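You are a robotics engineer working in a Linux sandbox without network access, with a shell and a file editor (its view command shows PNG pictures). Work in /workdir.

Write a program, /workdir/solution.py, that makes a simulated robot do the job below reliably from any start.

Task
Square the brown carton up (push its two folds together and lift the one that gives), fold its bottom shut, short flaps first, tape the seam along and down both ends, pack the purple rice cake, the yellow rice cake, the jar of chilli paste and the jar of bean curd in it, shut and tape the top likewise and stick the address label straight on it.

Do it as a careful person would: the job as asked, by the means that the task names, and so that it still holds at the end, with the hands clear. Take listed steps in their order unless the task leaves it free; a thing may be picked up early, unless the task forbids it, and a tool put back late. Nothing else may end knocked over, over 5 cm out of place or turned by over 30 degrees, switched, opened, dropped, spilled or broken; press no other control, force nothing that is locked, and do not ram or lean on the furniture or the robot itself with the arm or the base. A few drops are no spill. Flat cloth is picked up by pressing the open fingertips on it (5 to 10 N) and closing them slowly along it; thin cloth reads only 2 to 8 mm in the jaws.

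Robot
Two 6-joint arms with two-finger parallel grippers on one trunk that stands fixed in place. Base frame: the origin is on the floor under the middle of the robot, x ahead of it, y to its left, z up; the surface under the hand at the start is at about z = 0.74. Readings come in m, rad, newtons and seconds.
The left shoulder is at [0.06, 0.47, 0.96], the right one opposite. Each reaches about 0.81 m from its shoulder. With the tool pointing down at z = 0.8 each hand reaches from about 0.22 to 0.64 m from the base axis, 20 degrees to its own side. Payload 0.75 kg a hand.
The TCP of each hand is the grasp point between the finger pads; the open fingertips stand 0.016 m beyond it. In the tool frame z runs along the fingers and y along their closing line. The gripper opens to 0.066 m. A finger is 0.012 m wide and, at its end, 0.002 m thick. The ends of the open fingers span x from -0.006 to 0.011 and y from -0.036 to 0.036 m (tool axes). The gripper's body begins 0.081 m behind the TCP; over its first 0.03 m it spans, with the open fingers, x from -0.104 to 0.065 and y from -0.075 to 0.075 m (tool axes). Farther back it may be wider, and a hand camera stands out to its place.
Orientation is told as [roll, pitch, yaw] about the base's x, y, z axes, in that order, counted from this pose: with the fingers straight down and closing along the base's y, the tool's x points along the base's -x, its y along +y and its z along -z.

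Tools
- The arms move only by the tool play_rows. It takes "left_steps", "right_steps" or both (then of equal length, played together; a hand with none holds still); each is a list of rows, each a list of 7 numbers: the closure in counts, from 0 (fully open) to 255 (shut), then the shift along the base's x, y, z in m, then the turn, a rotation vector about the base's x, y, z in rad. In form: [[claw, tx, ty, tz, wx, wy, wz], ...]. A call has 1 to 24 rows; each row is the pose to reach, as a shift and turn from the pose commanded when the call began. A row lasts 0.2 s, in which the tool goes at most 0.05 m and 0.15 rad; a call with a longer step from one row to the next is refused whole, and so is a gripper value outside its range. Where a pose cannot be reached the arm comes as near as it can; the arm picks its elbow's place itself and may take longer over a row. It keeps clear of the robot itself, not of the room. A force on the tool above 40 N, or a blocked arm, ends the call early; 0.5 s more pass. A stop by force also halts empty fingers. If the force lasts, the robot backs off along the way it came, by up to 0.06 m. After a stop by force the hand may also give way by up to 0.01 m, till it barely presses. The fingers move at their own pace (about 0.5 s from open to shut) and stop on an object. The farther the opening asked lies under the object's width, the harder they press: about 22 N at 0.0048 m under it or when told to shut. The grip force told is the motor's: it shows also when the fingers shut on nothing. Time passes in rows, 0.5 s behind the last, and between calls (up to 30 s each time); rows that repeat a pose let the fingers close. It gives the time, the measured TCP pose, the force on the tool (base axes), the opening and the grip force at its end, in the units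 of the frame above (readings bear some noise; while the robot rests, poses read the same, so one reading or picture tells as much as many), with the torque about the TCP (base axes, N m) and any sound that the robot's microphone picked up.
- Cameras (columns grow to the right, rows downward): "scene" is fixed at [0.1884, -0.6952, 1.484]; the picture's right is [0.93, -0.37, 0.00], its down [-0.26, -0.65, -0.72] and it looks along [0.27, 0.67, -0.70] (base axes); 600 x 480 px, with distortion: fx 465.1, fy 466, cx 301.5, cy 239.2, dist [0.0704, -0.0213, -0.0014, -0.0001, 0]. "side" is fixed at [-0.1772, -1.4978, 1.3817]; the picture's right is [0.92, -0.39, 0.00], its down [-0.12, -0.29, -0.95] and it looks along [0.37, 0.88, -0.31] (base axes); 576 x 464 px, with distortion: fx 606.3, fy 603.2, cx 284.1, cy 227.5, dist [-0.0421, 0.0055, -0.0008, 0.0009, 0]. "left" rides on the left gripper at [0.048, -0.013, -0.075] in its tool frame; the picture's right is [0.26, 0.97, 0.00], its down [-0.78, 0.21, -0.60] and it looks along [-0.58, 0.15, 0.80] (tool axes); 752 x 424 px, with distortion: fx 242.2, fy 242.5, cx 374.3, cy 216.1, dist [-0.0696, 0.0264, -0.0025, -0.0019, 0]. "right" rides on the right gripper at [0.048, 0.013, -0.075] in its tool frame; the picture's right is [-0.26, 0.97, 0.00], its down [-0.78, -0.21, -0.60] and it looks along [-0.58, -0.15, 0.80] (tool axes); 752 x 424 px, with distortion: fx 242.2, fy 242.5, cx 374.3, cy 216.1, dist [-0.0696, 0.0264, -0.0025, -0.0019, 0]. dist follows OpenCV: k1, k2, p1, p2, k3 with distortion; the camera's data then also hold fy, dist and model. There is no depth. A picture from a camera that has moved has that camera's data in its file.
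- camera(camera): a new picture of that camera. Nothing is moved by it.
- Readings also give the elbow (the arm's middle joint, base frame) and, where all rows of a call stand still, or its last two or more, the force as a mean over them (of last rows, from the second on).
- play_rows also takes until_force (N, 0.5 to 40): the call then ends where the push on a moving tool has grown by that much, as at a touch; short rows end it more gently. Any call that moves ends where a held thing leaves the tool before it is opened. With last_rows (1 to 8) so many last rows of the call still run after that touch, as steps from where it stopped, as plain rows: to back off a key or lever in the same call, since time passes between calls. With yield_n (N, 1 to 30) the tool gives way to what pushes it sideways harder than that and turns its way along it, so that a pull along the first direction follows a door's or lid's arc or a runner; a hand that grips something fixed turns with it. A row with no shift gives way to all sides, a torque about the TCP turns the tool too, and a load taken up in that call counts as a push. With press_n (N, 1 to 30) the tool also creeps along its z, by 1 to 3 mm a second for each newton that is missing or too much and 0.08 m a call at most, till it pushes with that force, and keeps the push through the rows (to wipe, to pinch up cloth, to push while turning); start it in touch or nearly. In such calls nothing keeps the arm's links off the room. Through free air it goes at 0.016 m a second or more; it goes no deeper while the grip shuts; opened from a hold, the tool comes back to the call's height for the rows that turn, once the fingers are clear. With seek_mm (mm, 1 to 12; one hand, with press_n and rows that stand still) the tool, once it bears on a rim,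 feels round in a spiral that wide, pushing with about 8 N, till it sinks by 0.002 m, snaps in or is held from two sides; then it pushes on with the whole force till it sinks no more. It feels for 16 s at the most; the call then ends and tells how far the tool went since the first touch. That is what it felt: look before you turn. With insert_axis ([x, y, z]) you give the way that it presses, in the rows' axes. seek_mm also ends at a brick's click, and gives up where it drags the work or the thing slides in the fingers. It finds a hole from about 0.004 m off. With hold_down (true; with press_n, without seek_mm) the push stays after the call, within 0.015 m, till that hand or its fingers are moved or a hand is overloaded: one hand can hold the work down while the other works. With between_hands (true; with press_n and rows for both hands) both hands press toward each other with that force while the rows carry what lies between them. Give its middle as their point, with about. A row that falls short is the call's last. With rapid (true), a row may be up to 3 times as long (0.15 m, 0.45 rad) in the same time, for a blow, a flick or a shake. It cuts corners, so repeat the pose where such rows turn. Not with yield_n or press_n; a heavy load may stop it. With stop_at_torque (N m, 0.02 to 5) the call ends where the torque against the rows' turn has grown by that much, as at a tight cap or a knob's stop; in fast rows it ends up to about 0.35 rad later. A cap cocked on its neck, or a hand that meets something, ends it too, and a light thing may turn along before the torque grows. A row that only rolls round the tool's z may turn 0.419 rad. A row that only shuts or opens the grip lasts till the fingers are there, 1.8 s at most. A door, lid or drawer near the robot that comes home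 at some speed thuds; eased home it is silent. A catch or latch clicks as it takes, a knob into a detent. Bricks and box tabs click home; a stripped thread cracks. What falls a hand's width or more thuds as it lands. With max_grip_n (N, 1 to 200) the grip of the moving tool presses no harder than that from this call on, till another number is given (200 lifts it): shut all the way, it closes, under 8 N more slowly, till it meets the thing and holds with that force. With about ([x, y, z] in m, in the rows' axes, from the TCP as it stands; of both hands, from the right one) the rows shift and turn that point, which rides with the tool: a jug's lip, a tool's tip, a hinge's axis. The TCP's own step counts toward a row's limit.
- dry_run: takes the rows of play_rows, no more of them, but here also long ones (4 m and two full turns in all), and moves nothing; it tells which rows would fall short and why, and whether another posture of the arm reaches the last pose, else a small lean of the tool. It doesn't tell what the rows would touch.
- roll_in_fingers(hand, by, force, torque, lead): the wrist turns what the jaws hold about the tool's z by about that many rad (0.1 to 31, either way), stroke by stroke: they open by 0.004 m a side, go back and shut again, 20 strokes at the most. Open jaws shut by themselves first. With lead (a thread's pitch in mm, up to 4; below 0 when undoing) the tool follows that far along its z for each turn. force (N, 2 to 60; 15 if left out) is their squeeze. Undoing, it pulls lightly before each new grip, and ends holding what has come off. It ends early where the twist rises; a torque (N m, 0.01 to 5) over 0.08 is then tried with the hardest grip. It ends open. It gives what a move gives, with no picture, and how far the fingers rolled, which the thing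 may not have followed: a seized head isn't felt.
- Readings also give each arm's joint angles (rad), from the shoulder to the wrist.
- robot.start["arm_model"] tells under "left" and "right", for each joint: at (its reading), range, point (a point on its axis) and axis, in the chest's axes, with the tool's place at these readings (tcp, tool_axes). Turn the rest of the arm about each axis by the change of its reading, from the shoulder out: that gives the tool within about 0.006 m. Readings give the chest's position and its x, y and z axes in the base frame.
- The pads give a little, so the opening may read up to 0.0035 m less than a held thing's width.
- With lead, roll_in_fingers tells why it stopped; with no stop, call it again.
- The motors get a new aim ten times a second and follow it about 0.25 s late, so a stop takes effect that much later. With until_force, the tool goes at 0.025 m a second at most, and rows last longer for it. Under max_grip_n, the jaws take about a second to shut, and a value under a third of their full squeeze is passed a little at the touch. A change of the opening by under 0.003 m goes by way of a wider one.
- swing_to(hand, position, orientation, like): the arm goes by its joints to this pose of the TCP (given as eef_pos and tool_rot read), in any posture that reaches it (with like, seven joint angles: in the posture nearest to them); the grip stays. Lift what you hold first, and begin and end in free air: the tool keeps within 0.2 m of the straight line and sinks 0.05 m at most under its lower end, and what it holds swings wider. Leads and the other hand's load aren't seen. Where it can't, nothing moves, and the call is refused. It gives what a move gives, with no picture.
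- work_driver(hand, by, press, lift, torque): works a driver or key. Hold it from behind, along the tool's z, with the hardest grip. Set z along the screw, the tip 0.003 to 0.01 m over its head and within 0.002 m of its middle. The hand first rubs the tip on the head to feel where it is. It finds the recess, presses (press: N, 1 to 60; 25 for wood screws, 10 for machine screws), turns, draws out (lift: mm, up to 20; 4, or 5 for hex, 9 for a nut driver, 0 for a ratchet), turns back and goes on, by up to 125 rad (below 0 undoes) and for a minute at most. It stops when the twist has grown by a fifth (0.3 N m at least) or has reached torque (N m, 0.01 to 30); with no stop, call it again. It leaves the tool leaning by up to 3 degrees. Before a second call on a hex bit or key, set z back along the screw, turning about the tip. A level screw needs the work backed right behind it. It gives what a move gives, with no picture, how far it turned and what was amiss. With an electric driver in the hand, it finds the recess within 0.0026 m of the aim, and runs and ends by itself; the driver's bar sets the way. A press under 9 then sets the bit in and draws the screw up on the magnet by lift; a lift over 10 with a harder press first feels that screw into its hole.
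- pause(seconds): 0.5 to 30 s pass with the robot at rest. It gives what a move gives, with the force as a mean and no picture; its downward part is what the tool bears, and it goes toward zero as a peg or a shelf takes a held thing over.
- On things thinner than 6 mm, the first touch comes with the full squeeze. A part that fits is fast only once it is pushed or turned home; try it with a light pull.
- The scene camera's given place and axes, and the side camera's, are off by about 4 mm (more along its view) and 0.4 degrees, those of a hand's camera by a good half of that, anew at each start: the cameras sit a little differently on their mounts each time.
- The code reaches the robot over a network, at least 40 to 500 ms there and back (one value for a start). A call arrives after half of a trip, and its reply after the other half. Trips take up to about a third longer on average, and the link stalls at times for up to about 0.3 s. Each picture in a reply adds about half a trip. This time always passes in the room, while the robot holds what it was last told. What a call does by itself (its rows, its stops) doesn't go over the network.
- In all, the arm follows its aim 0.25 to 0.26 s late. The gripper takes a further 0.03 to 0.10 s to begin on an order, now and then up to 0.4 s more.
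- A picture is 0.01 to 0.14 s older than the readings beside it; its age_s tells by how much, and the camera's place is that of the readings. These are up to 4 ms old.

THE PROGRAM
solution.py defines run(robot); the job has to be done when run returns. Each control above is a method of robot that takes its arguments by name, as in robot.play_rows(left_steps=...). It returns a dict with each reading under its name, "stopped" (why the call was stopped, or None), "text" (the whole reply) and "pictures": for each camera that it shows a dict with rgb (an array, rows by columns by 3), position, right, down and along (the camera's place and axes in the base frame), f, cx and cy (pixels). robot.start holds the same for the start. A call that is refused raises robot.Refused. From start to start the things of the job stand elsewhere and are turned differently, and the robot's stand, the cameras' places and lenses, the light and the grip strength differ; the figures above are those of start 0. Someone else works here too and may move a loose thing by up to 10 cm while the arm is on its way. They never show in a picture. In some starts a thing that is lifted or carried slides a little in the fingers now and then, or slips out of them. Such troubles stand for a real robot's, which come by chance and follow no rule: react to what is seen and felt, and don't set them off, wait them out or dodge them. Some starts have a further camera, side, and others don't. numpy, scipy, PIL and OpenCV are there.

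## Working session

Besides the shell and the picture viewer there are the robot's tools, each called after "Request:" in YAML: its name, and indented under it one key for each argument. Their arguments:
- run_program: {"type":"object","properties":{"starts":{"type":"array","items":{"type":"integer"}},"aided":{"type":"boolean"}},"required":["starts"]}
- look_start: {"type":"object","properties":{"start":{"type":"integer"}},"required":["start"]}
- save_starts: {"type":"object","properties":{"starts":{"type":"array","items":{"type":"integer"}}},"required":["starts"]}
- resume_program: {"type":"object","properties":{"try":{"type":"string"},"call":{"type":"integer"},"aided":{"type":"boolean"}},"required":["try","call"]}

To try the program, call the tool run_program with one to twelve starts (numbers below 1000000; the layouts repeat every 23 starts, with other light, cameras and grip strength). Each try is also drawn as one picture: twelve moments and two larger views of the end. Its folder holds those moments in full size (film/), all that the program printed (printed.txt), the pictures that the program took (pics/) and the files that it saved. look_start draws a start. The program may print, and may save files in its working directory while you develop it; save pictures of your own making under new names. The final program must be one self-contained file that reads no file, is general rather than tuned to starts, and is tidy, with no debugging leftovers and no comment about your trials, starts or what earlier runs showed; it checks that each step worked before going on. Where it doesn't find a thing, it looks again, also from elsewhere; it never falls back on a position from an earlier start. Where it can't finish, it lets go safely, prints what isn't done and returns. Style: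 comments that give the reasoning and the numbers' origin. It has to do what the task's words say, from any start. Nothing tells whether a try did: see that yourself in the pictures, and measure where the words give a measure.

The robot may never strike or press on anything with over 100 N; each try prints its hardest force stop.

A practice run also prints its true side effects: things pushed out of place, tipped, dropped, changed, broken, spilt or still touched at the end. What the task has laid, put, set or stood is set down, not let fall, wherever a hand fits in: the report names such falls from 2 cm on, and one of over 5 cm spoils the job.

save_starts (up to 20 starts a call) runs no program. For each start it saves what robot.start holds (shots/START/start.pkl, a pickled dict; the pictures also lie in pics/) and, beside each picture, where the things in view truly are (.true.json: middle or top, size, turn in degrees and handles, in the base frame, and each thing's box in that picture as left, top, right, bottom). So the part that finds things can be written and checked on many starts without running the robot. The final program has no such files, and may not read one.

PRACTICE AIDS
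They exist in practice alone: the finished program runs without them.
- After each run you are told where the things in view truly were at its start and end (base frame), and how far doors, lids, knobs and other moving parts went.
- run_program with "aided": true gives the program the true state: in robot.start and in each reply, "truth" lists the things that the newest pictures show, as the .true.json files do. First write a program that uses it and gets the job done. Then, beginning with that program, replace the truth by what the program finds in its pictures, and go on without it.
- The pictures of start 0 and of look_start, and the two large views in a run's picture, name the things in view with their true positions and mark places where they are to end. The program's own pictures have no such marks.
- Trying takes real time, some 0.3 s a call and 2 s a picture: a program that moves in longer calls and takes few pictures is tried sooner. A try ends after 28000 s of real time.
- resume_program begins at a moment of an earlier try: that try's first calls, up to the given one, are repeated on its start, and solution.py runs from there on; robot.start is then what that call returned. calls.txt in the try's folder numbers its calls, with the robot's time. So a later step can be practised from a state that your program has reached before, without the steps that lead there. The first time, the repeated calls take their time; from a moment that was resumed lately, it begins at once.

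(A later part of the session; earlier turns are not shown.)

```bash
cd /workdir; cat src/goods.py; cat src/pack.py
```

```text
from eyes import *

# ---------------------------------------------------------------- where the work is done


def beside_the_folds(w, flat, height=0.0):
    """Fingertips that stand ready to squeeze the flat carton from both sides."""
    return {arm: Way(flat.at(-arm.side * (FLAT[0] / 2 + 0.012), 0, height), frame(lean(inward, tilt), -inward), TOE, gap=0.03)
            for arm, tilt in zip(w.arms, (6, 15)) for inward in [flat.u * arm.side]}


class Plan:
    """The carton's places during the job.

    They lie where both arms reach with bent wrists, and as far to the right as the feeder demands.
    For taping the seam runs at a slant, so that the gun passes the arms' plate at its near end."""

    def __init__(self, w):
        feeder, neighbours = feeder_shape(w.feeder.place), Room()
        fixed = [part for thing in (w.feeder, w.gun, w.leaflet) if thing.place for part in thing.shape(thing.place)]
        neighbours.put("fixed", fixed)
        self.gun = None

        def first_clear(places, margin):
            gaps = [min(separation([place.box((LENGTH, WIDTH, UPSIDE_DOWN))], feeder), margin) for place in places]
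            return places[int(np.argmax(gaps))]

        def flat_fits(place):
            """Both hands have to get in beside the folds; apart from that, the usual place is best."""
            gaps = [neighbours.room_for(arm, [arm.eased(way)]) for arm, way in beside_the_folds(w, place).items()]
            unusual = np.linalg.norm((place.values - (0.445, -0.13, -90)) * (2, 1, 0.006))
            return min(*gaps, separation(flat_shape(place), fixed) - 0.005, 0.011) - 0.05 * unusual

        shifts = np.arange(0, 0.071, 0.005)
        self.flat = max(itertools.starmap(Place, itertools.product((0.42, 0.432, 0.445), np.arange(-0.22, -0.07, 0.0075), (-100, -95, -90, -85))),
                        key=flat_fits)
        self.squared = first_clear([Place(0.437, -0.12 - shift, -90) for shift in shifts], 0.135)
        self.standing = first_clear([Place(0.39, -0.08 - shift, -90) for shift in shifts], 0.06)
        self.taping = first_clear([Place(0.382 - shift / 5, -0.07 - shift, -31 - 50 * shift) for shift in shifts], 0.05)
        self.packing = first_clear([Place(0.4 - shift / 5, -0.025 - shift, -32 - 100 * shift) for shift in shifts], 0.035)

    def kept_free(self, flat):
        """The space that the carton and the left hand beside it need, the flat carton's way included."""
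        return [np.vstack(flat_shape(flat) + flat_shape(self.flat)), self.flat.box((0.08, 0.09, 0.1), u=-FLAT[0] / 2),
                self.squared.box((0.24, 0.12, 0.1), u=-LENGTH / 2), self.standing.box((LENGTH + 0.04, WIDTH + 0.04, 0.1)),
                *(place.box((LENGTH + 0.04, WIDTH + 0.05, 0.1)) for place in (self.taping, self.packing))]


# ---------------------------------------------------------------- the goods

def is_round(thing):
    return thing.shape is jar_shape


def grasp_height(thing):
    return {jar_shape: 0.04, lying_jar_shape: JAR_RADIUS, cake_shape: 0.021}[thing.shape]


class Grasp:
    """The left hand's fingers astride one of the goods, leaning by `pitch` toward the heading `yaw`."""

    def __init__(self, thing, place, yaw, pitch):
        self.yaw, self.pitch = yaw, pitch
        toward = turn(Z, yaw) @ X
        # A cake is held beyond its middle, so that the hand stays clear of the carton's near end.
        at = place.at(z=grasp_height(thing)) + toward * 0.012 * (thing.shape is cake_shape)
        self.way = Way(at, frame(lean(toward, pitch), -toward), gap=FULL_OPENING)

    def back(self, distance):
        return self.way.moved(-self.way.R[:, 2] * distance, gap=FULL_OPENING)


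def packing_pitch(thing):
    """The lean that lets the hand's body pass over the carton's flaps while the thing stands level in it."""
    return 30 if isinstance(thing, Jar) else 15


def best_grasp(w, room, thing, place, pitches):
    """The grasp with the most room round the hand, and that room."""
    outward = heading(place.centre - w.left.shoulder)
    best = (-np.inf, None, -1.0)
    for pitch in pitches:
        for yaw in outward + np.arange(-120, 121, 10) if is_round(thing) else (place.yaw, place.yaw + 180):
            grasp = Grasp(thing, place, yaw, pitch)
            ways = [grasp.back(distance) for distance in (0, 0.03, 0.07)] + [grasp.way.moved(Z * 0.05)]
            clear = room.room_for(w.left, ways, [thing.name])
            score = min(clear, 0.015) - 1e-5 * abs(wrap(yaw - outward)) - 1e-4 * abs(pitch - pitches[0])
            best = max(best, (score, grasp, clear), key=lambda entry: entry[0])
    return best[1:]


def room_when_packed(w, thing, place):
    """The room round the hand that takes the thing from this place when the carton stands open."""
    room = w.room.plus("carton", carton_shape(w.plan.packing, UPRIGHT, (0, 0), (-30, -30)))
    for gone in (w.flat, *w.goods[:w.goods.index(thing)]):
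        room.drop(gone.name)
    return best_grasp(w, room, thing, place, (packing_pitch(thing),))[1]


def drag_clear(w, thing, pitches):
    """Where the fingers cannot get round one of the goods, they press on its top and drag it to where they can."""
    left, start = w.left, thing.place

    def on_top(place, toward, pitch, up=0.0):
        return Way(place.at(z=np.ptp(thing.shape(place)[0][:, 2]) + up), frame(lean(toward, pitch), -toward), FINGERTIP, gap=0.035)

    def worth(end):
        """Room for the grasp at the end, on a short way that leads into nothing."""
        gaps = [w.room.distances(thing.shape(start.toward(end, t))[0], [thing.name]).min() for t in np.linspace(0, 1, 5)]
        if min(gaps) < min(gaps[0], 0.01) - 0.002 or w.on_table(thing.shape(end)[0]) < 0.02:
            return -1.0
        return min(best_grasp(w, w.room, thing, end, pitches)[1], 0.02) - 0.05 * np.linalg.norm(end.centre - start.centre)

    end = max((start.moved(*vec(*cos_sin(angle)) * far) for far in (0.04, 0.07, 0.1) for angle in range(0, 360, 30)), key=worth)
    stance = max(itertools.product((start.v, -start.v), (0, 15, -15, 30, -30, 45)),
                 key=lambda stance: min(w.room.room_for(left, [on_top(place, *stance, up) for place in (start, end) for up in (0, 0.07)], [thing.name]), 0.02))
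    w.travel({left: on_top(start, *stance, 0.07)})
    if w.find(thing, [w.view("left", left)], 0.05, left) and thing.place.near(start, 0.04, 180):
        start = Place(*thing.place.centre[:2], start.yaw)
        w.go({left: on_top(start, *stance, 0.015)}, within=0.003)
        down = w.bear({left: on_top(start, *stance).moved(push=-Z * 7)}, 0.02)[left]
        w.move({left: on_top(end, *stance, -down).moved(push=unit(end.centre - start.centre) * 3 - Z * 7)}, step=0.01)
        w.go({left: on_top(end, *stance, 0.07)})
        w.note(thing, end)


def pick(w, thing, pitches):
    """Take one of the goods, after a last look from just in front of it. Returns the grasp."""
    left = w.left
    for count in range(7):
        planned, shape = thing.place, thing.shape
        grasp, clear = best_grasp(w, w.room, thing, planned, pitches)
        # The hand's model is some millimetres too large; after a second look a tight grasp is tried too.
        if clear < (-0.012 if count == 1 else -0.004):
            if count:
                drag_clear(w, thing, pitches)
            w.find_again(thing, left)
            continue
        w.travel({left: grasp.back(0.07)})
        if not w.find(thing, [w.view("left", left)], 0.05, left):
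            w.find_again(thing, left)
            continue
        if thing.shape is not shape or not thing.place.near(planned, 0.025, 180 if is_round(thing) else 15):
            continue
        turned = 0 if is_round(thing) else wrap(thing.place.yaw - planned.yaw, 180)
        grasp = Grasp(thing, thing.place, grasp.yaw + turned, grasp.pitch)
        w.go({left: grasp.back(0.05)}, within=0.002)
        if w.move({left: grasp.way}, step=0.015) and left.behind() @ grasp.way.R[:, 2] < 0.01:
            w.grip(left, 0.0)
            if 0.042 < left.width < 0.058:
                points = (thing.shape(thing.place)[0][::3] - grasp.way.p) @ grasp.way.R
                left.carry(thing, 2.2, points.mean(axis=0), points)
                w.room.drop(thing.name)
                w.go({left: grasp.way.moved(Z * 0.05)}, step=0.02)
                return grasp
            w.grip(left, FULL_OPENING)
        w.go({left: grasp.back(0.07)})
    raise Failed("the %s could not be gripped" % thing.name)


def free_spot(w, thing, pitch):
    """A place on the table, out of the way, from which the thing can be packed later; and the grasp there."""
    busy = w.plan.kept_free(w.flat.place or w.plan.flat)
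    others = [part for other in (*w.goods, w.feeder) if other is not thing and other.place for part in other.shape(other.place)]
    crowd = Room().plus("others", others).plus("work", busy)
    spots = []
    for x, y, yaw in itertools.product(np.arange(0.3, 0.65, 0.02), np.arange(0.14, 0.62, 0.02), (0,) if is_round(thing) else range(-90, 90, 30)):
        place = Place(x, y, yaw)
        points = thing.shape(place)[0]
        if w.on_table(points) > 0.03:
            spots.append((min(crowd.distances(points).min(), 0.045) - 0.03 * np.hypot(x - 0.42, y - 0.3), place))
    for _, place in sorted(spots, key=lambda spot: -spot[0])[:300]:
        grasp, clear = best_grasp(w, w.room, thing, place, (pitch,))
        if clear > 0.012 and room_when_packed(w, thing, place) > 0.018:
            return place, grasp
    raise Failed("there is no room to set the %s down" % thing.name)


def set_aside(w, thing, pitch):
    """Set what the left hand holds down on a free spot."""
    left = w.left
    place, grasp = free_spot(w, thing, pitch)
    w.travel({left: grasp.way.moved(Z * 0.05)}, pace=0.7)
    w.move({left: grasp.way.moved(-Z * 0.001)}, step=0.012)
    left.empty()
    w.grip(left, FULL_OPENING)
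    w.note(thing, place)
    w.go({left: grasp.back(0.07)})


def move_aside(w, thing):
    first = packing_pitch(thing)
    set_aside(w, thing, pick(w, thing, (first, 15, 0, -15, -30, 40, 50, 60)).pitch)


def clear_the_place(w):
    """Goods that would be in the carton's way, or out of reach beside it, go further left; the freest first."""
    w.plan = w.plan or Plan(w)
    busy = w.plan.kept_free(w.flat.place)
    for _ in range(2 * len(w.goods)):
        in_the_way = [thing for thing in w.goods if separation(thing.shape(thing.place), busy) < 0.008
                      or room_when_packed(w, thing, thing.place) < 0.008]
        if not in_the_way:
            return
        move_aside(w, max(in_the_way, key=lambda thing: best_grasp(w, w.room, thing, thing.place, (15, -15))[1]))
    raise Failed("the goods could not be cleared away")
from fold import *

# ---------------------------------------------------------------- packing


def put_in(w, thing, side):
    """Cakes lie side by side at the near end, jars stand at the far end; `side` is -1 or 1."""
    left, place = w.left, w.carton.place
    u, pitch = place.u, packing_pitch(thing)
    # The hand turns or rolls a little, which keeps its rail in the middle of the opening.
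    if isinstance(thing, Jar):
        R, at, slant = turn(u, side * 7) @ turn(Z, side * 20) @ frame(lean(u, pitch), -u), place.at(0.068, side * 0.031, grasp_height(thing) + 0.009), 0.025
    else:
        R, at, slant = turn(u, side * 13) @ frame(lean(u, pitch), -u), place.at(-0.03, side * 0.029, 0.033), 0
    over = Way(place.at(-0.02, 0, 0.245), frame(lean(u, 26), -u))
    entry, low = Way(at - u * slant + Z * 0.12, R), Way(at - u * slant * 0.4 + Z * 0.04, R)
    w.travel({left: over}, pace=0.7)
    w.go({left: entry}, within=0.003)
    w.move({left: [low, Way(at, R)]}, step=0.01)
    if left.behind()[2] < -0.02:
        w.go({left: [entry, over]}, step=0.02)
        raise Failed("the %s does not go down into the carton" % thing.name)
    left.empty()
    w.grip(left, 0.062)
    thing.place = Place(*at[:2], place.yaw)
    w.move({left: [low, entry, over]}, step=0.02)


def pack(w):
    carton = w.carton

    def packed(thing):
        return np.all(np.abs(carton.place.local(thing.place.centre)[:2]) < (LENGTH / 2, WIDTH / 2))

    if max(carton.long) > -7:
        spread_long_flaps(w)
    w.rest(w.right)
    for thing, side in zip(w.goods, (-1, 1, -1, 1)):
        if not packed(thing):
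            pitch = packing_pitch(thing)
            if best_grasp(w, w.room, thing, thing.place, (pitch,))[1] < 0.004:
                move_aside(w, thing)
            pick(w, thing, (pitch,))
            put_in(w, thing, side)
        w.room.drop(thing.name)
    views = w.stand_back(carton.at())
    w.see_carton(views)
    for thing in w.goods:
        if not thing.search(views, w.alike(thing), 0.06) and w.find(thing, views) and not packed(thing):
            raise Failed("the %s lies outside the carton" % thing.name)
```

```bash
cd /workdir; cat src/tape.py
```

```text
from pack import *

# ---------------------------------------------------------------- taping

# The fingers take the gun's handle here, leaning toward the roller; once lifted it droops between the
# pads until the handle's end rests against the hand.
GRIP_ON_GUN, PICK_LEANS, HELD_LEAN = vec(-0.05, HANDLE[1], 0), (34, 42), 54


def way_up_from(w, place):
    """Way points from the grasp on the lying gun upward, 0.02 m apart; none if it cannot be taken from there.

    The hand leans further as it rises, which keeps its wrist bent and the drooping gun level.
    The forearm cannot quite make half a turn, so the hand may have to stand a little askew."""
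    first = np.interp(place.centre[0], [0.43, 0.52], PICK_LEANS)
    for askew in sorted(range(-24, 25, 3), key=abs):
        ways = [Way(place.at(GRIP_ON_GUN[0] + 4 * up ** 2, GRIP_ON_GUN[1], GUN_HEIGHT + up),
                    turn(Z, askew) @ place.axes @ frame(lean(X, first + 200 * up), X)) for up in np.arange(6) * 0.02]
        postures = w.right.postures(ways, 0.13)
        if len(postures) == len(ways) and postures[:, 3].min() > 0:
            return ways
    return []


def way_round(w, lifted):
    """From the lifted gun on: its nose sinks until the fingers point down, then it is swung round low beside the carton.

    So its weight always keeps the handle against the hand and never pries the fingers apart."""
    pivot = vec(0.42, np.clip(w.carton.place.centre[1] - 0.335, -0.45, -0.39), 0.96)
    return [Way(lifted.p + (pivot - lifted.p) * t, turn(Z, yaw) @ frame(lean(X, tilt), X))
            for t, yaw, tilt in ((0.4, 40, 48), (0.8, 45, 25), (1, 60, 0), (1, 130, 0), (1, 200, 0))]


def grip_fallen_gun(w, paths):
    """Of the paths(place), choose the first that touches nothing else, and grip the gun lightly where it begins."""
    gun, right = w.gun, w.right

    def first_possible():
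        for ways in paths(gun.place):
            ways = [right.eased(way) for way in ways]
            postures = right.postures(ways, 0.03)
            if len(postures) == len(ways) and min(w.room.clearances(right, q, 0.05, [gun.name]).min() for q in postures) > 0:
                return ways
        raise Failed("the gun lies out of reach")

    shape, seen = gun.shape, gun.place
    w.travel({right: first_possible()[0].moved(Z * 0.1, gap=FULL_OPENING)})
    if not w.find(gun, [w.view("right", right)], 0.03, right) or gun.shape is not shape or not gun.place.near(seen, 0.03, 15):
        gun.shape, gun.place = shape, seen
    ways = first_possible()
    w.go({right: ways[0].moved(Z * 0.05)}, within=0.003)
    w.move({right: ways[0]}, step=0.012)
    w.move({right: ways[0].moved(gap=0.0)}, hold=4, max_grip_n=12)
    return ways


def tip_gun_over(w):
    """A gun that stands on its edge is rolled over by its handle until it falls; onto its plate, if the hand has room."""
    gun, right, plate = w.gun, w.right, np.sign(w.gun.shape.roll)

    def rolling(place):
        for side, tilt, face in itertools.product((plate, -plate), (0, 20, -20), (1, -1)):
            edge, R = place.at(v=side * GUN_HEIGHT), frame(lean(place.u, tilt), place.u * face)
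            yield [Way(edge + over @ (gun.shape.point(place, HANDLE) - edge), over @ R)
                   for angle in range(0, 51, 10) for over in [turn(place.u, -side * angle)]]

    ways = grip_fallen_gun(w, rolling)
    w.move({right: ways[1:]}, step=0.012)
    w.grip(right, 0.05, max_grip_n=200)
    w.move({right: ways[-1].moved(ways[-1].R[:, 2] * -0.05)}, step=0.015)
    gun.shape = gun_shape


def lay_gun_at(w, goal):
    """Lifted by the end of its handle in a light grip, the gun hangs; from there it is laid down on its plate."""
    gun, right = w.gun, w.right
    # -1 if it lies on its hub: it then goes end over end.
    face = cos_sin(gun.shape.roll)[0]

    def raised(place, angle, tilt, face=1.0):
        """The gun turns about its nose, 0.15 m ahead of its middle and 0.285 m from the fingers."""
        c, s = cos_sin(angle)
        return Way(place.at(0.15 - 0.285 * c + GUN_HEIGHT * s, HANDLE[1] * face, 0.285 * s + GUN_HEIGHT * c),
                   place.axes @ frame(lean(X, tilt), -X * face))

    def lifting(place):
        """Meanwhile the nose is drawn to where the arm reaches high enough."""
        back = X * min(0.56 - place.at(0.15)[0], 0)
        for askew, tilt in itertools.product((0, 12, -12), (0, 20, -20, 35, -35)):
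            yield [Way(way.p + back * t, turn(Z, askew) @ way.R)
                   for t in np.linspace(0, 1, 7) for way in [raised(place, 90 * t, tilt * (1 - t), face)]]

    up = grip_fallen_gun(w, lifting)
    if right.width > 0.012:
        right.carry(gun, 3.0, np.zeros(3), box(Z * 0.19, np.eye(3), (0.06, 0.12, 0.19)))
        w.room.drop(gun.name)
        w.move({right: up + [up[-1].moved(Z * 0.03)]}, step=0.02)
        # Likewise it is laid down nearby, and then pushed along.
        start = goal.moved(u=0.46 - goal.centre[0])
        down = [raised(start, angle, angle / 3) for angle in range(90, -1, -15)]
        w.travel({right: down[0].moved(Z * 0.03)}, pace=0.6)
        w.move({right: down + [raised(max(start, goal, key=lambda place: place.centre[0]), 0, 0)]}, step=0.02)
        right.empty()
        gun.shape = gun_shape
        w.note(gun, goal)
    w.grip(right, 0.06, max_grip_n=200)
    w.go({right: right.goal.moved(Z * 0.08)})


def right_the_gun(w):
    """A gun that has slipped from the fingers or been moved may lie anywhere and on any side.

    It goes to its place, turned if need be so that it can be taken from there with 12 degrees to spare."""
    gun, place = w.gun, w.plan.gun or w.gun.place
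    goal = w.plan.gun = next((place.moved(yaw=yaw) for yaw in range(0, 61, 4) if way_up_from(w, place.moved(yaw=yaw - 12))), place)
    for _ in range(6):
        w.find_again(gun, w.right)
        if gun.shape is gun_shape and gun.place.near(goal, 0.05, 180) and abs(wrap(goal.yaw - gun.place.yaw)) < 15 and way_up_from(w, gun.place):
            gun.fell = False
            return
        if abs(gun.shape.roll) == 90:
            tip_gun_over(w)
        else:
            lay_gun_at(w, goal)
    raise Failed("the gun could not be laid at its place")


def take_gun(w):
    gun, right = w.gun, w.right
    for _ in range(6):
        if gun.fell or not way_up_from(w, gun.place):
            right_the_gun(w)
        planned = gun.place
        w.travel({right: way_up_from(w, planned)[4].moved(gap=0.06)})
        if not w.find(gun, [w.view("right", right)], 0.15, right):
            w.find_again(gun, right)
        ways = way_up_from(w, gun.place)
        if not (ways and gun.place.near(planned, 0.015, 6)):
            continue
        w.go({right: ways[2].moved(Z * 0.01)}, within=0.002)
        ways = w.find(gun, [w.view("right", right)], 0.03, right) and way_up_from(w, gun.place)
        if not ways:
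            continue
        w.go({right: ways[2]}, within=0.002)
        if w.move({right: ways[1]}, step=0.01) and right.behind()[2] > -0.008 and w.move({right: ways[0]}, step=0.01):
            w.move({right: ways[0].moved(gap=0.0)}, hold=4, max_grip_n=10)
            if 0.017 < right.width < 0.027:
                # It goes back to where it was first taken from, as this hand's readings tell that.
                w.plan.gun = w.plan.gun or gun.place
                in_hand = frame(lean(X, HELD_LEAN), X)
                points = np.vstack([part[::5] for part in GUN[1:]])
                right.carry(gun, 4.5, (vec(0.035, -0.01, 0) - GRIP_ON_GUN) @ in_hand, (points - GRIP_ON_GUN) @ in_hand)
                w.room.drop(gun.name)
                w.go({right: ways[1:4]}, step=0.012)
                w.grip(right, 0.0, max_grip_n=200)
                w.go({right: ways[4:]}, step=0.015)
                w.go({right: way_round(w, ways[-1])}, swing=0.13)
                return
            w.grip(right, 0.06)
        w.go({right: ways[2:]})
    raise Failed("the gun could not be gripped")


def put_gun_back(w):
    """Its drooping nose meets the table first, which turns it level again."""
    right, ways = w.right, way_up_from(w, w.plan.gun)
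    back = way_round(w, ways[-1])[::-1]
    w.travel({right: back[0]}, pace=0.7)
    w.go({right: back[1:] + ways[-1:]}, swing=0.13)
    w.move({right: ways[::-1]}, step=0.01)
    right.empty()
    w.grip(right, 0.06)
    w.note(w.gun, w.plan.gun)
    w.go({right: ways[1:5]})


class Stroke:
    """The gun's way along the seam toward the robot, told as that of its roller.

    x counts from the carton's middle along the stroke, z from its top; `lean` is how far the handle leads."""

    def __init__(self, carton):
        self.carton, self.aside, self.yaw = carton, 0.0, 0.0
        self.in_hand = frame(lean(X, HELD_LEAN), X)
        self.roller = (ROLLER - GRIP_ON_GUN) @ self.in_hand

    def way(self, x, z, lean, push=0.0, down=0.0):
        c, s = cos_sin(lean)
        u = self.carton.place.u
        nose, blade = u * s - Z * c, Z * s + u * c
        # It stands a little askew, so that each push keeps its handle against the hand; the other way it would pivot between the pads.
        R = turn(Z, self.yaw) @ turn(u, 1.5) @ np.column_stack([nose, blade, np.cross(nose, blade)]) @ self.in_hand
        force = -u * push - Z * down
        # The pads give, so the gun turns back under the push, by a radian for 18 N m.
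        axle = self.in_hand[2]
        give = axle * (np.cross(self.roller, -force @ R) @ axle) / 18
        # The wrist gives too, by some 0.005 m to the right.
        return Way(self.carton.at(-x, 0.005 + self.aside, z), R, rot(give) @ self.roller, force)

    def align(self, w, rolling=False):
        """Measure where the roller truly is against the carton; returns by how much it was off.

        While it rolls on the top, its height is known."""
        right, views, behind = w.right, w.look(w.left), (GREEN, LIGHT, CREAM)
        roller, axes, seam = right.point(right.goal.point), right.R @ self.in_hand.T, self.carton.place.axes
        if rolling:
            roller[2] = self.carton.at(z=ROLLER_RADIUS + 0.001)[2]

        def gun(_, *error):
            return [roller + seam @ error[:3] + (points - ROLLER) @ (rot(seam @ error[3:]) @ axes).T for points in GUN[:4]]

        error = w.fit_on_carton(views, gun, (0.015, 0.02, 0.002 if rolling else 0.015) + (0.06,) * 3,
                                lambda parts, box: outlines_of(views, parts, (RED, ORANGE), box, behind=behind, slack=0.04), behind, views[1:])
        if error is None:
            raise Failed("the gun does not show")
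        shift = error[:3] * (1, 1, not rolling)
        self.roller = self.roller + seam @ shift @ right.R
        self.in_hand = self.in_hand @ rot(-error[3] * seam[:, 0] @ right.R)
        return np.linalg.norm(shift * (0.5, 1, 1))


def gap_between_flaps(view, carton):
    """How far to the side the gap between the raised long flaps lies; 0 if it does not show.

    Their cut edges show the corrugation, so they are two lines of high contrast some 0.035 m apart."""
    best = (0.05, 0.0)
    for slant in np.linspace(-0.09, 0.09, 13):
        lines, _ = contrast_along(view, carton.place, carton.rim + FLAP * cos_sin(np.mean(carton.long))[0], 0.06, slant)
        for width in range(24, 50):
            pairs = np.minimum(lines[:-width], lines[width:])
            best = max(best, (pairs.max(), (pairs.argmax() + width / 2) * 0.001 - 0.06))
    return best[1]


def draw_tape(w):
    """One strip up the far wall, along the seam and down the near wall, while the left hand holds the carton.

    The tape sticks where the roller bears with some 4 N within 0.015 m of the seam; the joints' friction takes a part of
    each push. On the walls no camera sees the roller, so it goes over them more than once, a little to either side."""
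    carton, (left, right) = w.carton, w.arms
    stroke = Stroke(carton)
    way, u, v = stroke.way, carton.place.u, carton.place.v
    wall, top = LENGTH / 2 + BOARD / 2 + ROLLER_RADIUS, ROLLER_RADIUS + 0.002

    def on_both_flaps(aside, height):
        return Way(carton.at(-0.08, aside, height + 0.003), frame(lean(u, 42), -Z), HEEL, gap=FULL_OPENING)

    def behind_the_gun(aside, height):
        return Way(carton.at(0.02, aside, height + 0.003), frame(lean(unit(u * 0.6 - v), 38), Z), TOE, gap=FULL_OPENING)

    def holding(brace=0.0):
        """The left hand's push, with a part against that of the roller."""
        return u * brace - Z * 13

    def hold(way):
        """The last step goes down, so that the joints' friction adds to the push."""
        w.bear({left: way.moved(push=-Z * 9)}, 0.025)
        w.move({left: left.goal.moved(-Z * 0.002, push=holding())})

    def roll_on_wall(x, heights, lean, push):
        """Bear on an end wall at the first height and roll through the others. Returns where the wall is."""
        x += np.sign(push) * w.bear({right: way(x, heights[0], lean, push)}, 0.045)[right]
        w.move({right: [way(x, z, lean, push) for z in heights[1:]]}, step=0.005)
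        return x

    def lay_far_wall():
        """The gun leans far back, so that its plate clears the rim even where it gives in the fingers."""
        stroke.yaw = -5
        for stroke.aside, push, back, heights in ((-0.006, 8, -24, (-0.048, -0.003)), (0.006, 10, -28, (-0.024, -0.05, -0.003))):
            w.go({right: [way(-wall - 0.028, 0.035, -5), way(-wall - 0.028, -0.01, -10), way(-wall - 0.022, heights[0], back)]}, within=0.003)
            w.move({left: left.goal.moved(push=holding(push / 2))})
            far = roll_on_wall(-wall, heights, back, push)
            w.move({right: way(far, 0.018, -20, 6)}, step=0.007)
            w.move({right: way(far, 0.04, -10), left: left.goal.moved(push=holding())}, step=0.01)
        stroke.aside = stroke.yaw = 0.0

    def lay_top():
        """The gun stays upright over its roller, so that the push does not twist it in the fingers.

        The roller goes out to both edges from within, where it cannot catch on the rim."""
        for _ in range(3):
            w.go({right: way(-0.085, 0.035, 12)})
            level = top - w.bear({right: way(-0.085, top, 12, 0, 11)}, 0.03)[right]
            off = stroke.align(w, rolling=True)
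            w.go({right: right.goal.moved(Z * 0.012, push=Z * 0)})
            if off < 0.008:
                break
        w.go({right: way(-0.09, level + 0.01, 12)})
        w.move({right: [way(-0.09, level, 12, 0, 11), way(-0.128, level, 12, 0, 11), way(-0.128, level + 0.015, 12), way(-0.095, level + 0.01, 12)]}, step=0.008)
        w.move({right: [way(-0.095, level, 12, 0, 11), way(-0.065, level, 14, 1, 11)]}, step=0.008)
        w.go({left: [on_both_flaps(0, 0.03), on_both_flaps(0.15, 0.05)]})
        w.move({right: way(0.075, level, 18, 1, 11)}, step=0.01)
        w.travel({left: behind_the_gun(0.105, 0.05)})
        w.go({left: behind_the_gun(0.055, 0.02)})
        hold(behind_the_gun(0.055, 0))
        w.move({right: [way(0.124, level, 20, 1, 11), way(0.115, level + 0.018, 22)]}, step=0.008)

    def lay_near_wall():
        """The handle leads as far as the arms' plate allows, so that the roll clears the rim; tipping the
        gun back onto its blade cuts the tape. The left fingers hold in line with the push.

        Under the push the roller lies up to 0.025 m lower than it reads, so it rolls up until it is surely past the rim."""
        stroke.yaw = 5
        steep = next((angle for angle in (64, 61, 58, 55) if w.room.room_for(right, [way(wall, -0.05, angle).moved(gap=0.022)], ["carton"]) > 0), 52)
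        w.go({right: way(0.085, top + 0.025, steep)})
        rim = -w.bear({right: way(0.085, top, steep, 0, 6)}, 0.035)[right]
        w.move({right: [way(x, rim + z, steep) for x, z in ((0.085, top + 0.012), (wall + 0.022, top + 0.006), (wall + 0.022, -0.015))]}, step=0.012)
        w.go({left: [behind_the_gun(0.055, 0.02), behind_the_gun(0, 0.02)]})
        hold(behind_the_gun(0, 0))
        w.move({left: left.goal.moved(push=holding(-3))})
        near = wall
        for stroke.aside in (0.005, -0.008):
            w.move({right: way(near + 0.018, rim - 0.015, steep)}, step=0.012)
            near = roll_on_wall(near, rim + vec(-0.015, -0.048, 0.024), steep, -7)
            w.move({right: way(near + 0.018, rim + 0.025, steep)}, step=0.007)
        stroke.aside = 0.0
        w.move({right: way(near + 0.018, rim - 0.015, steep)}, step=0.012)
        w.move({right: [way(near, rim + z, steep, -8) for z in (-0.015, -0.05)]}, step=0.006)
        w.move({right: way(near, rim - 0.048, 31, -7)}, step=0.01)
        w.move({right: [way(near + 0.015, rim - 0.045, 30), way(near + 0.025, 0.05, 30)]}, step=0.01)

    # A finger has to land on each flap; the carton then centres itself under them.
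    w.travel({left: on_both_flaps(0, 0.09)})
    aside = gap_between_flaps(w.view("left", left), carton) if max(carton.long) < 70 else 0.0
    w.go({left: on_both_flaps(aside, 0.062)}, within=0.002)
    w.move({left: on_both_flaps(aside, 0.03).moved(push=-Z * 5)}, step=0.01)
    hold(on_both_flaps(aside, 0))
    w.expect(long=(90, 90))
    w.travel({right: way(-wall - 0.03, 0.035, 8)}, pace=0.7)
    for _ in range(3):
        w.go({right: way(-wall - 0.03, 0.035, 8)}, within=0.003)
        if stroke.align(w) < 0.012:
            break
    lay_far_wall()
    lay_top()
    lay_near_wall()
    w.go({right: way(0.1, 0.1, 25).moved(-v * 0.15), left: behind_the_gun(0.055, 0.08)})


def bare_spots(w):
    """The places (u, z) on the seam and down both ends where the pictures show card instead of tape."""
    carton = w.carton
    u, v = carton.place.u, carton.place.v
    views = w.stand_back(carton.at())
    w.see_carton(views, long=((90, 90), (52, 52)))
    if min(carton.long) < 70:
        raise Failed("the tape does not hold the flaps down")
    w.travel({w.left: w.gaze(w.left, carton.at(-LENGTH / 2), u - v * 0.6, 25, 0.17),
              w.right: w.gaze(w.right, carton.at(LENGTH / 2), v - u * 0.75, 30, 0.16)})
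    views += w.look(*w.arms)[1:]
    views = [Fit(carton.shape, carton.values, (0.001, 0.001) + (0.3,) * 6,
                 outlines_of([view], carton.shape(*carton.values), (BROWN, ORANGE), w.gun.shape(w.gun.place))).corrected(view)
             for view in views]
    spots = [(x, BOARD / 2, Z) for x in np.arange(-0.11, 0.111, 0.02)]
    spots += [(end * (LENGTH + BOARD) / 2, z, u * end) for end in (-1, 1) for z in (-0.012, -0.03, -0.046)]
    bare = []
    for x, z, normal in spots:
        # Tape is redder and less blue than the card on either side of it, where it does not glare.
        points, votes = vec(*[carton.at(x, y, z) for y in (-0.055, -0.045, 0.045, 0.055, -0.012, -0.007, 0.007, 0.012)]), 0.0
        for view in views:
            toward = view.position - points[-1]
            card = view.sample(view.shows(BROWN, ORANGE), points, False)
            if unit(toward) @ normal > 0.25 and card[:4].sum() >= 2 and card[4:].sum() >= 3:
                warmth = view.sample(view.shade, points) @ vec(1, -1)
                more = np.median(warmth[4:][card[4:]]) - np.median(warmth[:4][card[:4]])
                votes += (1.5 if more > 0.15 else -1 if abs(more) < 0.07 else 0) * (unit(toward) @ normal) / np.linalg.norm(toward)
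        if votes < 0:
            bare.append((x, z))
    return bare


def tape_shut(w):
    check_long_flaps(w)
    take_gun(w)
    draw_tape(w)
    try:
        put_gun_back(w)
    except Slipped:
        # The strip is laid by now, so the step need not be begun anew.
        with contextlib.suppress(Failed):
            right_the_gun(w)
    if bare_spots(w):
        raise Failed("the tape leaves a part of the seam bare")
```

```bash
cd /workdir; cat src/eyes.py; cat src/job.py
```

```text
from motion import *

# ---------------------------------------------------------------- finding things

CELL = 0.004
GRID = np.stack(np.meshgrid(np.arange(0.05, 0.95, CELL), np.arange(-0.8, 0.7, CELL), TABLE, indexing="ij"), -1)[:, :, 0]


def oblong(length, width, u0=0.0, v0=0.0, hollow=None):
    """A region in a thing's own axes; with `hollow` only a rim of that width."""
    def region(u, v):
        depth = np.minimum(length / 2 - np.abs(u - u0), width / 2 - np.abs(v - v0))
        return (depth > 0) & (depth < (hollow or 1))
    return region


def ring(inner, outer, u0=0.0, v0=0.0):
    return lambda u, v: np.abs(np.hypot(u - u0, v - v0) - (inner + outer) / 2) <= (outer - inner) / 2


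class Thing:
    """Something on the table: what it looks like and where it was last seen.

    Its patches (colours, height, region, weight) serve the search; its outline, in `colours`
    against what is `behind` it, serves the fit."""

    def __init__(self, name, shape, colours, patches, yaws=(0,), convex=True, behind=(GREEN,), face=None):
        self.name, self.shape, self.colours, self.patches, self.yaws = name, shape, colours, patches, yaws
        self.convex, self.behind, self.face = convex, behind, face or shape
        self.place, self.fell = None, False

    def fall(self):
        self.fell = True

    def search(self, views, others=(), within=None):
        """The place at which the patches best match the pictures laid over the table, if any does.

        A pixel counts for a patch where it has the patch's colour, and against it where the table shows."""
        free = [~view.silhouette(others, 2) if others else True for view in views]
        maps = []
        for colours, height, _, _ in self.patches:
            votes = np.array([view.sample((view.shows(*colours) & clear) * 1 - (view.shows(GREEN) & (GREEN not in colours)),
                                          GRID + Z * height) for view, clear in zip(views, free)])
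            voters = len(views) if GREEN in colours else np.maximum(np.abs(votes).sum(axis=0), 1)
            maps.append((votes.sum(axis=0) / voters).astype(np.float32))
        near = np.linalg.norm(GRID - self.place.centre, axis=2) < within if within else True
        steps = np.arange(-66, 67) * CELL
        offsets = np.stack(np.meshgrid(steps, steps, 0.0, indexing="ij"), -1)[:, :, 0]
        best, place = 0.0, None
        for yaw in self.yaws:
            u, v, _ = np.moveaxis(offsets @ turn(Z, yaw), -1, 0)
            scores = []
            for evidence, (_, _, region, weight) in zip(maps, self.patches):
                kernel = region(u, v).astype(np.float32)
                scores.append(cv2.filter2D(evidence, -1, kernel / kernel.sum(), borderType=cv2.BORDER_CONSTANT) * weight)
            # The first patch has to be there: at least a quarter of it.
            score = np.where(near & (scores[0] > 0.25 * self.patches[0][3]), sum(scores), 0)
            if score.max() > best:
                best, place = score.max(), Place(*GRID.reshape(-1, 3)[score.argmax(), :2], yaw)
        return place

    def fit(self, views, starts, others=(), trusted=None):
        """The best of the fits that begin at these places."""
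        fits = [Fit(lambda *values: self.face(Place(*values)), place.values, (0.02, 0.02, 15),
                    outlines_of(views, self.face(place), self.colours, others, self.convex, self.behind), trusted) for place in starts]
        return max(fits, key=lambda fit: fit.support * fit.agreement ** 2)


def outlines_of(views, parts, colours, others=(), convex=False, behind=(GREEN,), slack=0.015, least=25):
    """In each picture the border of the coloured pieces that lie mostly where the parts are expected."""
    outlines = []
    for view in views:
        distance = np.linalg.norm(np.vstack(parts).mean(axis=0) - view.position)
        expected = view.silhouette(parts, slack * view.f / distance)
        mask = view.shows(*colours) & ~(view.silhouette(others, 2) if others else np.False_)
        # Closing joins across creases and gaps; opening takes off the fringes of other things.
        pieces = [piece for piece in blobs(grow(grow(grow(grow(mask, -1), 3), -4), 2), least)
                  if (piece & expected).sum() > 0.6 * piece.sum()]
        if pieces:
            mask = grow(np.any(pieces, axis=0), 1) & mask | np.any(pieces, axis=0)
            if convex:
                hull = cv2.convexHull(np.argwhere(mask)[:, ::-1].astype(np.int32))
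                mask = cv2.fillConvexPoly(np.zeros(mask.shape, np.uint8), hull, 1) > 0
            outlines.append(view.outline(mask, behind))
    return outlines


def flap_ends_in(views, parts):
    """In each picture the cut edges on large pieces of card near where the ends of the carton's flaps are expected."""
    edges = []
    for view in views:
        distance = np.linalg.norm(np.vstack(parts).mean(axis=0) - view.position)
        card = np.any(blobs(grow(grow(grow(view.shows(BROWN, ORANGE), 2), -8), 6), 1500), axis=0)
        within = card & view.silhouette([flap[1::2] for flap in parts[1:]], 0.04 * view.f / distance)
        if within.any():
            edges.append(view.cut_edges(within))
    return edges


def contrast_along(view, place, height, reach, slant):
    """The contrast on lines along a carton, 0.001 m apart and up to `reach` to either side; and the lines' points."""
    contrast = cv2.GaussianBlur(np.hypot(*np.gradient(view.light)), (0, 0), 1.5)
    u, v = np.meshgrid(np.linspace(-0.115, 0.035, 60), np.arange(-reach, reach + 0.0005, 0.001))
    points = place.centre + np.stack([u, v + slant * (u + 0.08), 0 * u + height], axis=-1) @ place.axes.T
    return np.median(view.sample(contrast, points), axis=1), points


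def seam_in(view, aligned, place, height):
    """The line where the long flaps meet, as an outline; it is empty if the line doesn't stand out."""
    lines, points = max((contrast_along(aligned, place, height, 0.012, slant) for slant in np.linspace(-0.06, 0.06, 13)),
                        key=lambda found: found[0].max())
    pixels = aligned.project(points[lines.argmax()])[:None if lines.max() > 2.5 * np.median(lines) else 0]
    return view, pixels, np.ones(len(pixels), bool)


def cake(name, colour):
    """A band of print runs round its middle, so the ends count most."""
    return Thing(name, cake_shape, (colour,), [((colour,), 0.022, oblong(0.112, 0.04), 0.5),
                                               ((colour,), 0.022, oblong(0.026, 0.036, 0.043), 0.5),
                                               ((colour,), 0.022, oblong(0.026, 0.036, -0.043), 0.5),
                                               ((GREEN,), 0.015, oblong(0.16, 0.09, hollow=0.012), 0.3)], range(-90, 90, 10))


class Tumbler(Thing):
    """A thing that may come to rest in other `poses` (shape, turn) when it falls from the fingers."""

    def fit(self, views, starts, others=(), trusted=None):
        """Where two poses fit alike, it lies as was thought."""
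        fits = []
        for self.face, yaw in self.poses[:None if self.fell else 1]:
            fit = super().fit(views, [place.moved(yaw=yaw) for place in starts], others, trusted)
            fits.append((fit.agreement + 0.04 * (self.face is self.shape), self.face, fit))
        _, self.face, fit = max(fits, key=lambda entry: entry[0])
        self.shape = self.face
        return fit


class Jar(Tumbler):
    poses = [(jar_shape, 0)] + [(lying_jar_shape, yaw) for yaw in range(0, 180, 45)]

    def __init__(self, name, colour):
        super().__init__(name, jar_shape, (colour,), [((colour,), JAR_HEIGHT, ring(0, 0.021), 1),
                                                      ((GREEN,), JAR_HEIGHT, ring(0.03, 0.04), 0.5)])

    def fall(self):
        """On its side it shows little of its lid, so its contents and its label count too."""
        self.fell, self.colours = True, (self.colours[0], BROWN, CREAM, ORANGE)
        self.patches = [(self.colours, 0.04, ring(0, 0.021), 1), ((GREEN,), 0.04, ring(0.04, 0.05), 0.5),
                        (self.colours[:1], 0.04, ring(0, 0.035), 1)]


class Gun(Tumbler):
    poses = [(shape, 0) for shape in GUN_POSES]

    def __init__(self):
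        super().__init__("tape gun", gun_shape, (RED, ORANGE),
                         [((ORANGE,), 0.053, ring(0.04, 0.053, *ROLL[:2]), 1), ((RED,), 0.053, ring(0, 0.034, *ROLL[:2]), 1),
                          ((RED,), 0.04, oblong(0.125, 0.018, *HANDLE[:2]), 1)], range(-180, 180, 6), convex=False)

    def fall(self):
        """However it lies, its red handle shows, with some of the roll ahead of it."""
        self.fell = True
        self.patches = [((RED,), 0.035, oblong(0.11, 0.018, HANDLE[0]), 1), ((RED, ORANGE), 0.05, ring(0, 0.05, ROLL[0]), 1),
                        ((ORANGE,), 0.05, oblong(0.1, 0.1, 0.08), 0.5), ((GREEN,), 0.03, oblong(0.13, 0.08, -0.115, hollow=0.015), 0.5)]


def things_of_the_job():
    """In the order of the search: what is found first hides its colours from the later ones."""
    return [
        Thing("flat carton", flat_shape, (BROWN,), [((BROWN,), 0.012, oblong(0.4, 0.27), 1),
                                                    ((GREEN,), 0.005, oblong(0.46, 0.33, hollow=0.02), 0.5)],
              range(-135, -44, 5)),
        Gun(),
        cake("purple rice cake", PURPLE), cake("yellow rice cake", YELLOW),
        Jar("jar of chilli paste", RED), Jar("jar of bean curd", YELLOW),
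        Thing("leaflet", leaflet_shape, (), [((LIGHT,), 0.015, oblong(0.03, 0.39, 0.02), 1),
                                             ((GREEN,), 0, oblong(0.03, 0.41, -0.02), 1),
                                             ((CREAM, BROWN), 0.13, oblong(0.08, 0.39, 0.08), 3)], range(-40, 41, 4)),
        Thing("label feeder", feeder_shape, (LIGHT,), [((LIGHT,), FEEDER[2], oblong(0.108, 0.07), 1),
                                                       ((DARK,), FEEDER[2], oblong(0.115, 0.108, 0.026, hollow=0.014), 1),
                                                       ((GREEN,), 0.04, oblong(0.23, 0.2, 0.015, hollow=0.02), 0.7)],
              range(-60, 61, 6), convex=False, behind=(GREEN, DARK), face=label_shape)]


class Carton:
    """The squared carton: its place, the height of its rim, the angles of its upper flaps and how far it is out of square."""

    def __init__(self, place, rim):
        self.place, self.rim, self.short, self.long, self.skew = place, rim, (0, 0), (0, 0), 0.0

    def shape(self, x, y, yaw, skew, *angles):
        place = Place(x, y, yaw)
        return [points + np.outer(place.local(points)[:, 1], place.u) * np.radians(skew)
                for points in carton_shape(place, self.rim, angles[:2], angles[2:])]

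    @property
    def values(self):
        return vec(*self.place.values, self.skew, *self.short, *self.long)

    def at(self, u=0.0, v=0.0, z=0.0):
        """A point counted from the middle of the rim."""
        return self.place.at(u, v, self.rim + z)


class Worker(Robot):
    """The robot with its cameras and what it knows of the things."""

    def __init__(self, robot):
        super().__init__(robot)
        self.casts = {name: colour_cast(picture["rgb"]) for name, picture in robot.start["pictures"].items()}
        self.scene_error = np.zeros(6)
        self.things = {thing.name: thing for thing in things_of_the_job()}
        self.flat, self.gun, *_, self.leaflet, self.feeder = self.things.values()
        self.goods = [thing for name, thing in self.things.items() if "cake" in name or "jar" in name]
        self.table = self.plan = self.tube = self.carton = None
        self.pinches = 0

    def view(self, name, arm=None):
        return View(self.robot.camera(camera=name)["pictures"][name], self.casts[name], arm)

    def look(self, *arms):
        """Pictures from the scene camera and from these hands."""
        return [self.view("scene").corrected(self.scene_error)] + [self.view(arm.name, arm) for arm in arms]

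    def gaze(self, arm, target, toward, pitch, distance):
        """A way point from which the hand's camera has the target in the clear strip beside the fingers.

        The hand leans by `pitch` toward the level direction, or further if it has no room like that."""
        toward = unit(toward * vec(1, 1, 0))
        point = vec(0.048, -0.013 * arm.side, -0.075) + vec(-0.3, 0.12 * arm.side, 1) * (distance + 0.075)
        ways = [Way(target, frame(lean(toward, pitch + more), -toward), point, gap=FULL_OPENING) for more in (0, 7, -7, 14, 21, 28)]
        return max(ways, key=lambda way: min(self.room.room_for(arm, [way]), 0.03))

    def alike(self, thing):
        """The parts of other things that could be mistaken for this one."""
        colours = set(thing.patches[0][0] + thing.colours) if thing.colours else {BROWN}
        parts = [part for other in self.things.values() if other is not thing and other.place
                 and colours & set(other.colours) for part in other.shape(other.place)]
        return parts + (self.carton.shape(*self.carton.values) if self.carton and BROWN in colours and thing in self.goods else [])

    def find(self, thing, views, within=None, trusted=None):
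        """Search the pictures for the thing and fit its outline. Returns the fit, or None if it doesn't show."""
        others = self.alike(thing)
        starts = [thing.search(views, others, within)]
        # The yellow jar can pass for a cake's end; the true cake then is the next best match and has the longer outline.
        if starts[0] and thing.name == "yellow rice cake" and not within:
            starts.append(thing.search(views, others + thing.shape(starts[0])))
        # From close by, glare and print may mislead the search.
        if trusted:
            starts.append(thing.place)
        starts = [place for place in starts if place]
        fit = starts and thing.fit(views, starts, others, trusted)
        # A small round outline fits much that is no jar, and a part of the gun fits several of its poses.
        enough = 0.82 if thing.shape is jar_shape else 0.75 if thing is self.gun and thing.fell else 0.5
        if not fit or fit.support < 25 or fit.agreement < enough:
            return None
        self.note(thing, Place(*fit.values))
        return fit

    def survey(self):
        """Look over the table, from further poses until everything has been found."""
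        views = [View(self.robot.start["pictures"]["scene"], self.casts["scene"])]
        for count, (x, y, pitch, yaw) in enumerate(((0.27, 0.16, -3, -15), (0.33, 0.37, -3, -20), (0.42, 0.25, -12, 0),
                                                    (0.3, 0.15, 10, 30), (0.4, 0.45, 15, -45))):
            self.travel({arm: Way(vec(x, y * arm.side, 1.13), turn(Z, yaw * arm.side) @ turn(Y, -pitch) @ DOWN, gap=FULL_OPENING)
                         for arm in self.arms})
            views += [self.view(arm.name, arm) for arm in self.arms]
            views += [self.view("scene")] if count % 2 else []
            fit = count and self.find(self.flat, views)
            if not fit:
                continue
            # The large carton shows how each camera is off, so the small things agree between the pictures.
            aligned = [fit.corrected(view) for view in views]
            self.scene_error = fit.errors.get("scene", self.scene_error)
            for thing in self.things.values():
                if thing is not self.flat:
                    self.note(thing, None)
            # The leaflet only has to be kept clear of, and may stand out of sight.
            self.note(self.leaflet, self.leaflet.search(aligned, self.alike(self.leaflet)))
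            if all([self.find(thing, aligned) for thing in (self.gun, *self.goods, self.feeder)]):
                green = blobs(grow(np.any([view.sample(view.shows(GREEN), GRID, False) for view in aligned], axis=0), -2), 1000)
                self.table = ConvexHull(GRID[np.any(green, axis=0)][:, :2]).equations
                return
        raise Failed("not everything was found on the table")

    def on_table(self, points):
        """How far the outermost point lies within the table's edge."""
        return -(points[:, :2] @ self.table[:, :2].T + self.table[:, 2]).max()

    def find_again(self, thing, arm):
        """Look for a thing that is not where it was: round its last place first, then over the whole table."""
        for x, y, within in ((*thing.place.centre[:2], 0.18), (0.4, 0.3 * arm.side, None), (0.55, 0.1 * arm.side, None),
                             (0.3, 0.05 * arm.side, None)):
            target = vec(np.clip(x, 0.3, 0.64), y, TABLE)
            self.travel({arm: self.gaze(arm, target, target - arm.shoulder, 5, 0.3)})
            if self.find(thing, self.look(arm), within):
                return
        raise Failed("the %s is nowhere to be seen" % thing.name)

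    def stand_back(self, target):
        """Both hands go where their cameras see the target from either side; returns the pictures."""
        self.travel({arm: self.gaze(arm, target, X * 0.5 - Y * arm.side, 20, 0.27) for arm in self.arms})
        return self.look(*self.arms)

    def rest(self, *arms):
        self.travel({arm: Way(vec(0.3, 0.4 * arm.side, 1.08), DOWN, gap=FULL_OPENING) for arm in arms})

    def best_fit(self, views, shape, guesses, spread, flap_ends=False):
        """The best fit of a shape of the carton from these guesses; if none serves, from wherever card shows."""
        gun = self.gun.shape(self.gun.place) if self.gun.place else ()

        def fit_from(start):
            parts = shape(*start)
            return Fit(shape, start, spread, outlines_of(views, parts, (BROWN, ORANGE), gun) + (flap_ends_in(views, parts) if flap_ends else []))

        # Wherever it has got to, it stands where no picture shows the table.
        votes = sum(view.sample(view.shows(BROWN) * 1 - view.shows(GREEN) * 2, GRID + Z * 0.06) for view in views)
        depth = cv2.GaussianBlur(np.maximum(votes, 0).astype(np.float32) ** 5, (0, 0), 0.06 / CELL)
        seen = GRID.reshape(-1, 3)[depth.argmax(), :2] - guesses[0][:2]
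        fits = []
        for (dx, dy), turned in [((0, 0), 0)] + [(seen, turned) for turned in (0, 20, -20, 40, -40, 60, -60, 80, -80)]:
            fits += [fit_from(vec(x + dx, y + dy, yaw + turned, *rest)) for x, y, yaw, *rest in guesses]
            best = max(fits, key=lambda fit: fit.support * fit.agreement)
            if best.support > 60 and best.agreement > 0.72:
                break
        # A fit that has come far began with the wrong outlines, so it is done again from there.
        before = guesses[0]
        for _ in range(3):
            if not Place(*best.values[:3]).near(Place(*before[:3]), 0.015, 5):
                before = best.values
                best = max(best, fit_from(vec(*before[:3], *guesses[0][3:])), fit_from(before), key=lambda fit: fit.support * fit.agreement)
        return best

    def fit_carton(self, *model):
        """The same for a shape that the carton is known to have."""
        fit = self.best_fit(*model)
        if fit.support < 40 or fit.agreement < 0.6:
            raise Failed("the carton does not look as it should")
        self.room.put("carton", fit.parts)
        return fit

    def expect(self, **changes):
        """Take note of what has been done to the carton."""
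        vars(self.carton).update(changes)
        self.room.put("carton", self.carton.shape(*self.carton.values))

    def fit_on_carton(self, views, shape, spread, outline, behind=(GREEN,), seam_views=()):
        """Fit a thing together with the shut carton, whose outline and seam show how the cameras are off.

        shape(place, *values) gives the thing's parts for a place of the carton, and outline(parts, carton's parts)
        its outlines. Returns the values, or None if the thing doesn't show."""
        height = self.carton.rim + BOARD / 2

        def both(x, y, yaw, *values):
            place = Place(x, y, yaw)
            return [place.box((LENGTH, WIDTH / 2, 0.001), v=WIDTH / 4, z=height - 0.001), *carton_shape(place, height), *shape(place, *values)]

        def chosen(outlines, which):
            return [(*outline[:3], lambda parts: parts[which]) for outline in outlines]

        guess, seams = vec(*self.carton.place.values, *np.zeros(len(spread))), []
        parts = both(*guess)
        for _ in range(2):
            carton = chosen(outlines_of(views, parts[1:2], (BROWN, ORANGE), parts[2:], behind=behind), slice(1, 2))
            thing = chosen(outline(parts[2:], parts[1:2]), slice(2, None))
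            fit = Fit(both, guess, (0.008, 0.008, 3, *spread), thing + carton + seams)
            parts, place = fit.parts, Place(*fit.values[:3])
            seams = chosen([seam_in(view, fit.corrected(view), place, height) for view in seam_views], slice(1))
        if fit.support < 120 or fit.agreeing[:sum(len(outline[1]) for outline in thing)].sum() < 40:
            return None
        self.expect(place=place)
        return fit.values[3:]

    def see_carton(self, views=None, long=()):
        """Measure the carton's place and flaps; without pictures given, from poses that suit.

        `long` lists pairs of angles at which the long flaps may stand, if that is in doubt."""
        carton = self.carton
        if views is None:
            views = self.stand_back(carton.at(z=-0.02))
        if long:
            fit = self.fit_carton(views, carton.shape, [(*carton.values[:6], *angles) for angles in long], (0.02, 0.02, 5, 3, 0.1, 0.1, 3, 3), True)
            carton.place, carton.long = Place(*fit.values[:3]), fit.values[6:]
        # Flaps that lie level hardly show in the outline, so they are left as they are.
        fit = self.fit_carton(views, carton.shape, [carton.values], (0.02, 0.02, 5, 3, *np.where(carton.values[4:] > 80, 0.1, 8)), min(carton.long) < 80)
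        carton.place, carton.skew, carton.short, carton.long = Place(*fit.values[:3]), fit.values[3], fit.values[4:6], fit.values[6:]
from label import *

# ---------------------------------------------------------------- the job

STEPS = [("finding the things", Worker.survey), ("clearing the place", clear_the_place),
         ("squaring the carton up", square_up), ("standing it on its top", stand_on_its_top),
         ("folding the bottom", fold_bottom), ("taping the bottom", tape_shut), ("turning it over", turn_over),
         ("packing", pack), ("folding the top", fold_top), ("taping the top", tape_shut), ("sticking the label on", stick_label)]
TRIES = 6


def let_go(w):
    """Draw both hands back and set down what they hold."""
    w.withdraw()
    for _ in range(2):
        try:
            if w.left.held:
                set_aside(w, w.left.held, packing_pitch(w.left.held))
            if w.right.held:
                put_gun_back(w)
            return
        except (Failed, w.robot.Refused):
            w.withdraw()


def attempt(w, name, step):
    """Each step begins with a look at how things are, so after a trouble it is simply begun anew."""
    for _ in range(TRIES):
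        try:
            step(w)
            return True
        except (Failed, w.robot.Refused) as trouble:
            print("Trouble with %s: %s." % (name, trouble))
            let_go(w)
    return False


def run(robot):
    w = Worker(robot)
    for number, (name, step) in enumerate(STEPS):
        if not attempt(w, name, step):
            print("Not done: %s." % ", ".join(name for name, _ in STEPS[number:]))
            return
    print("The carton is packed, taped and labelled.")
```

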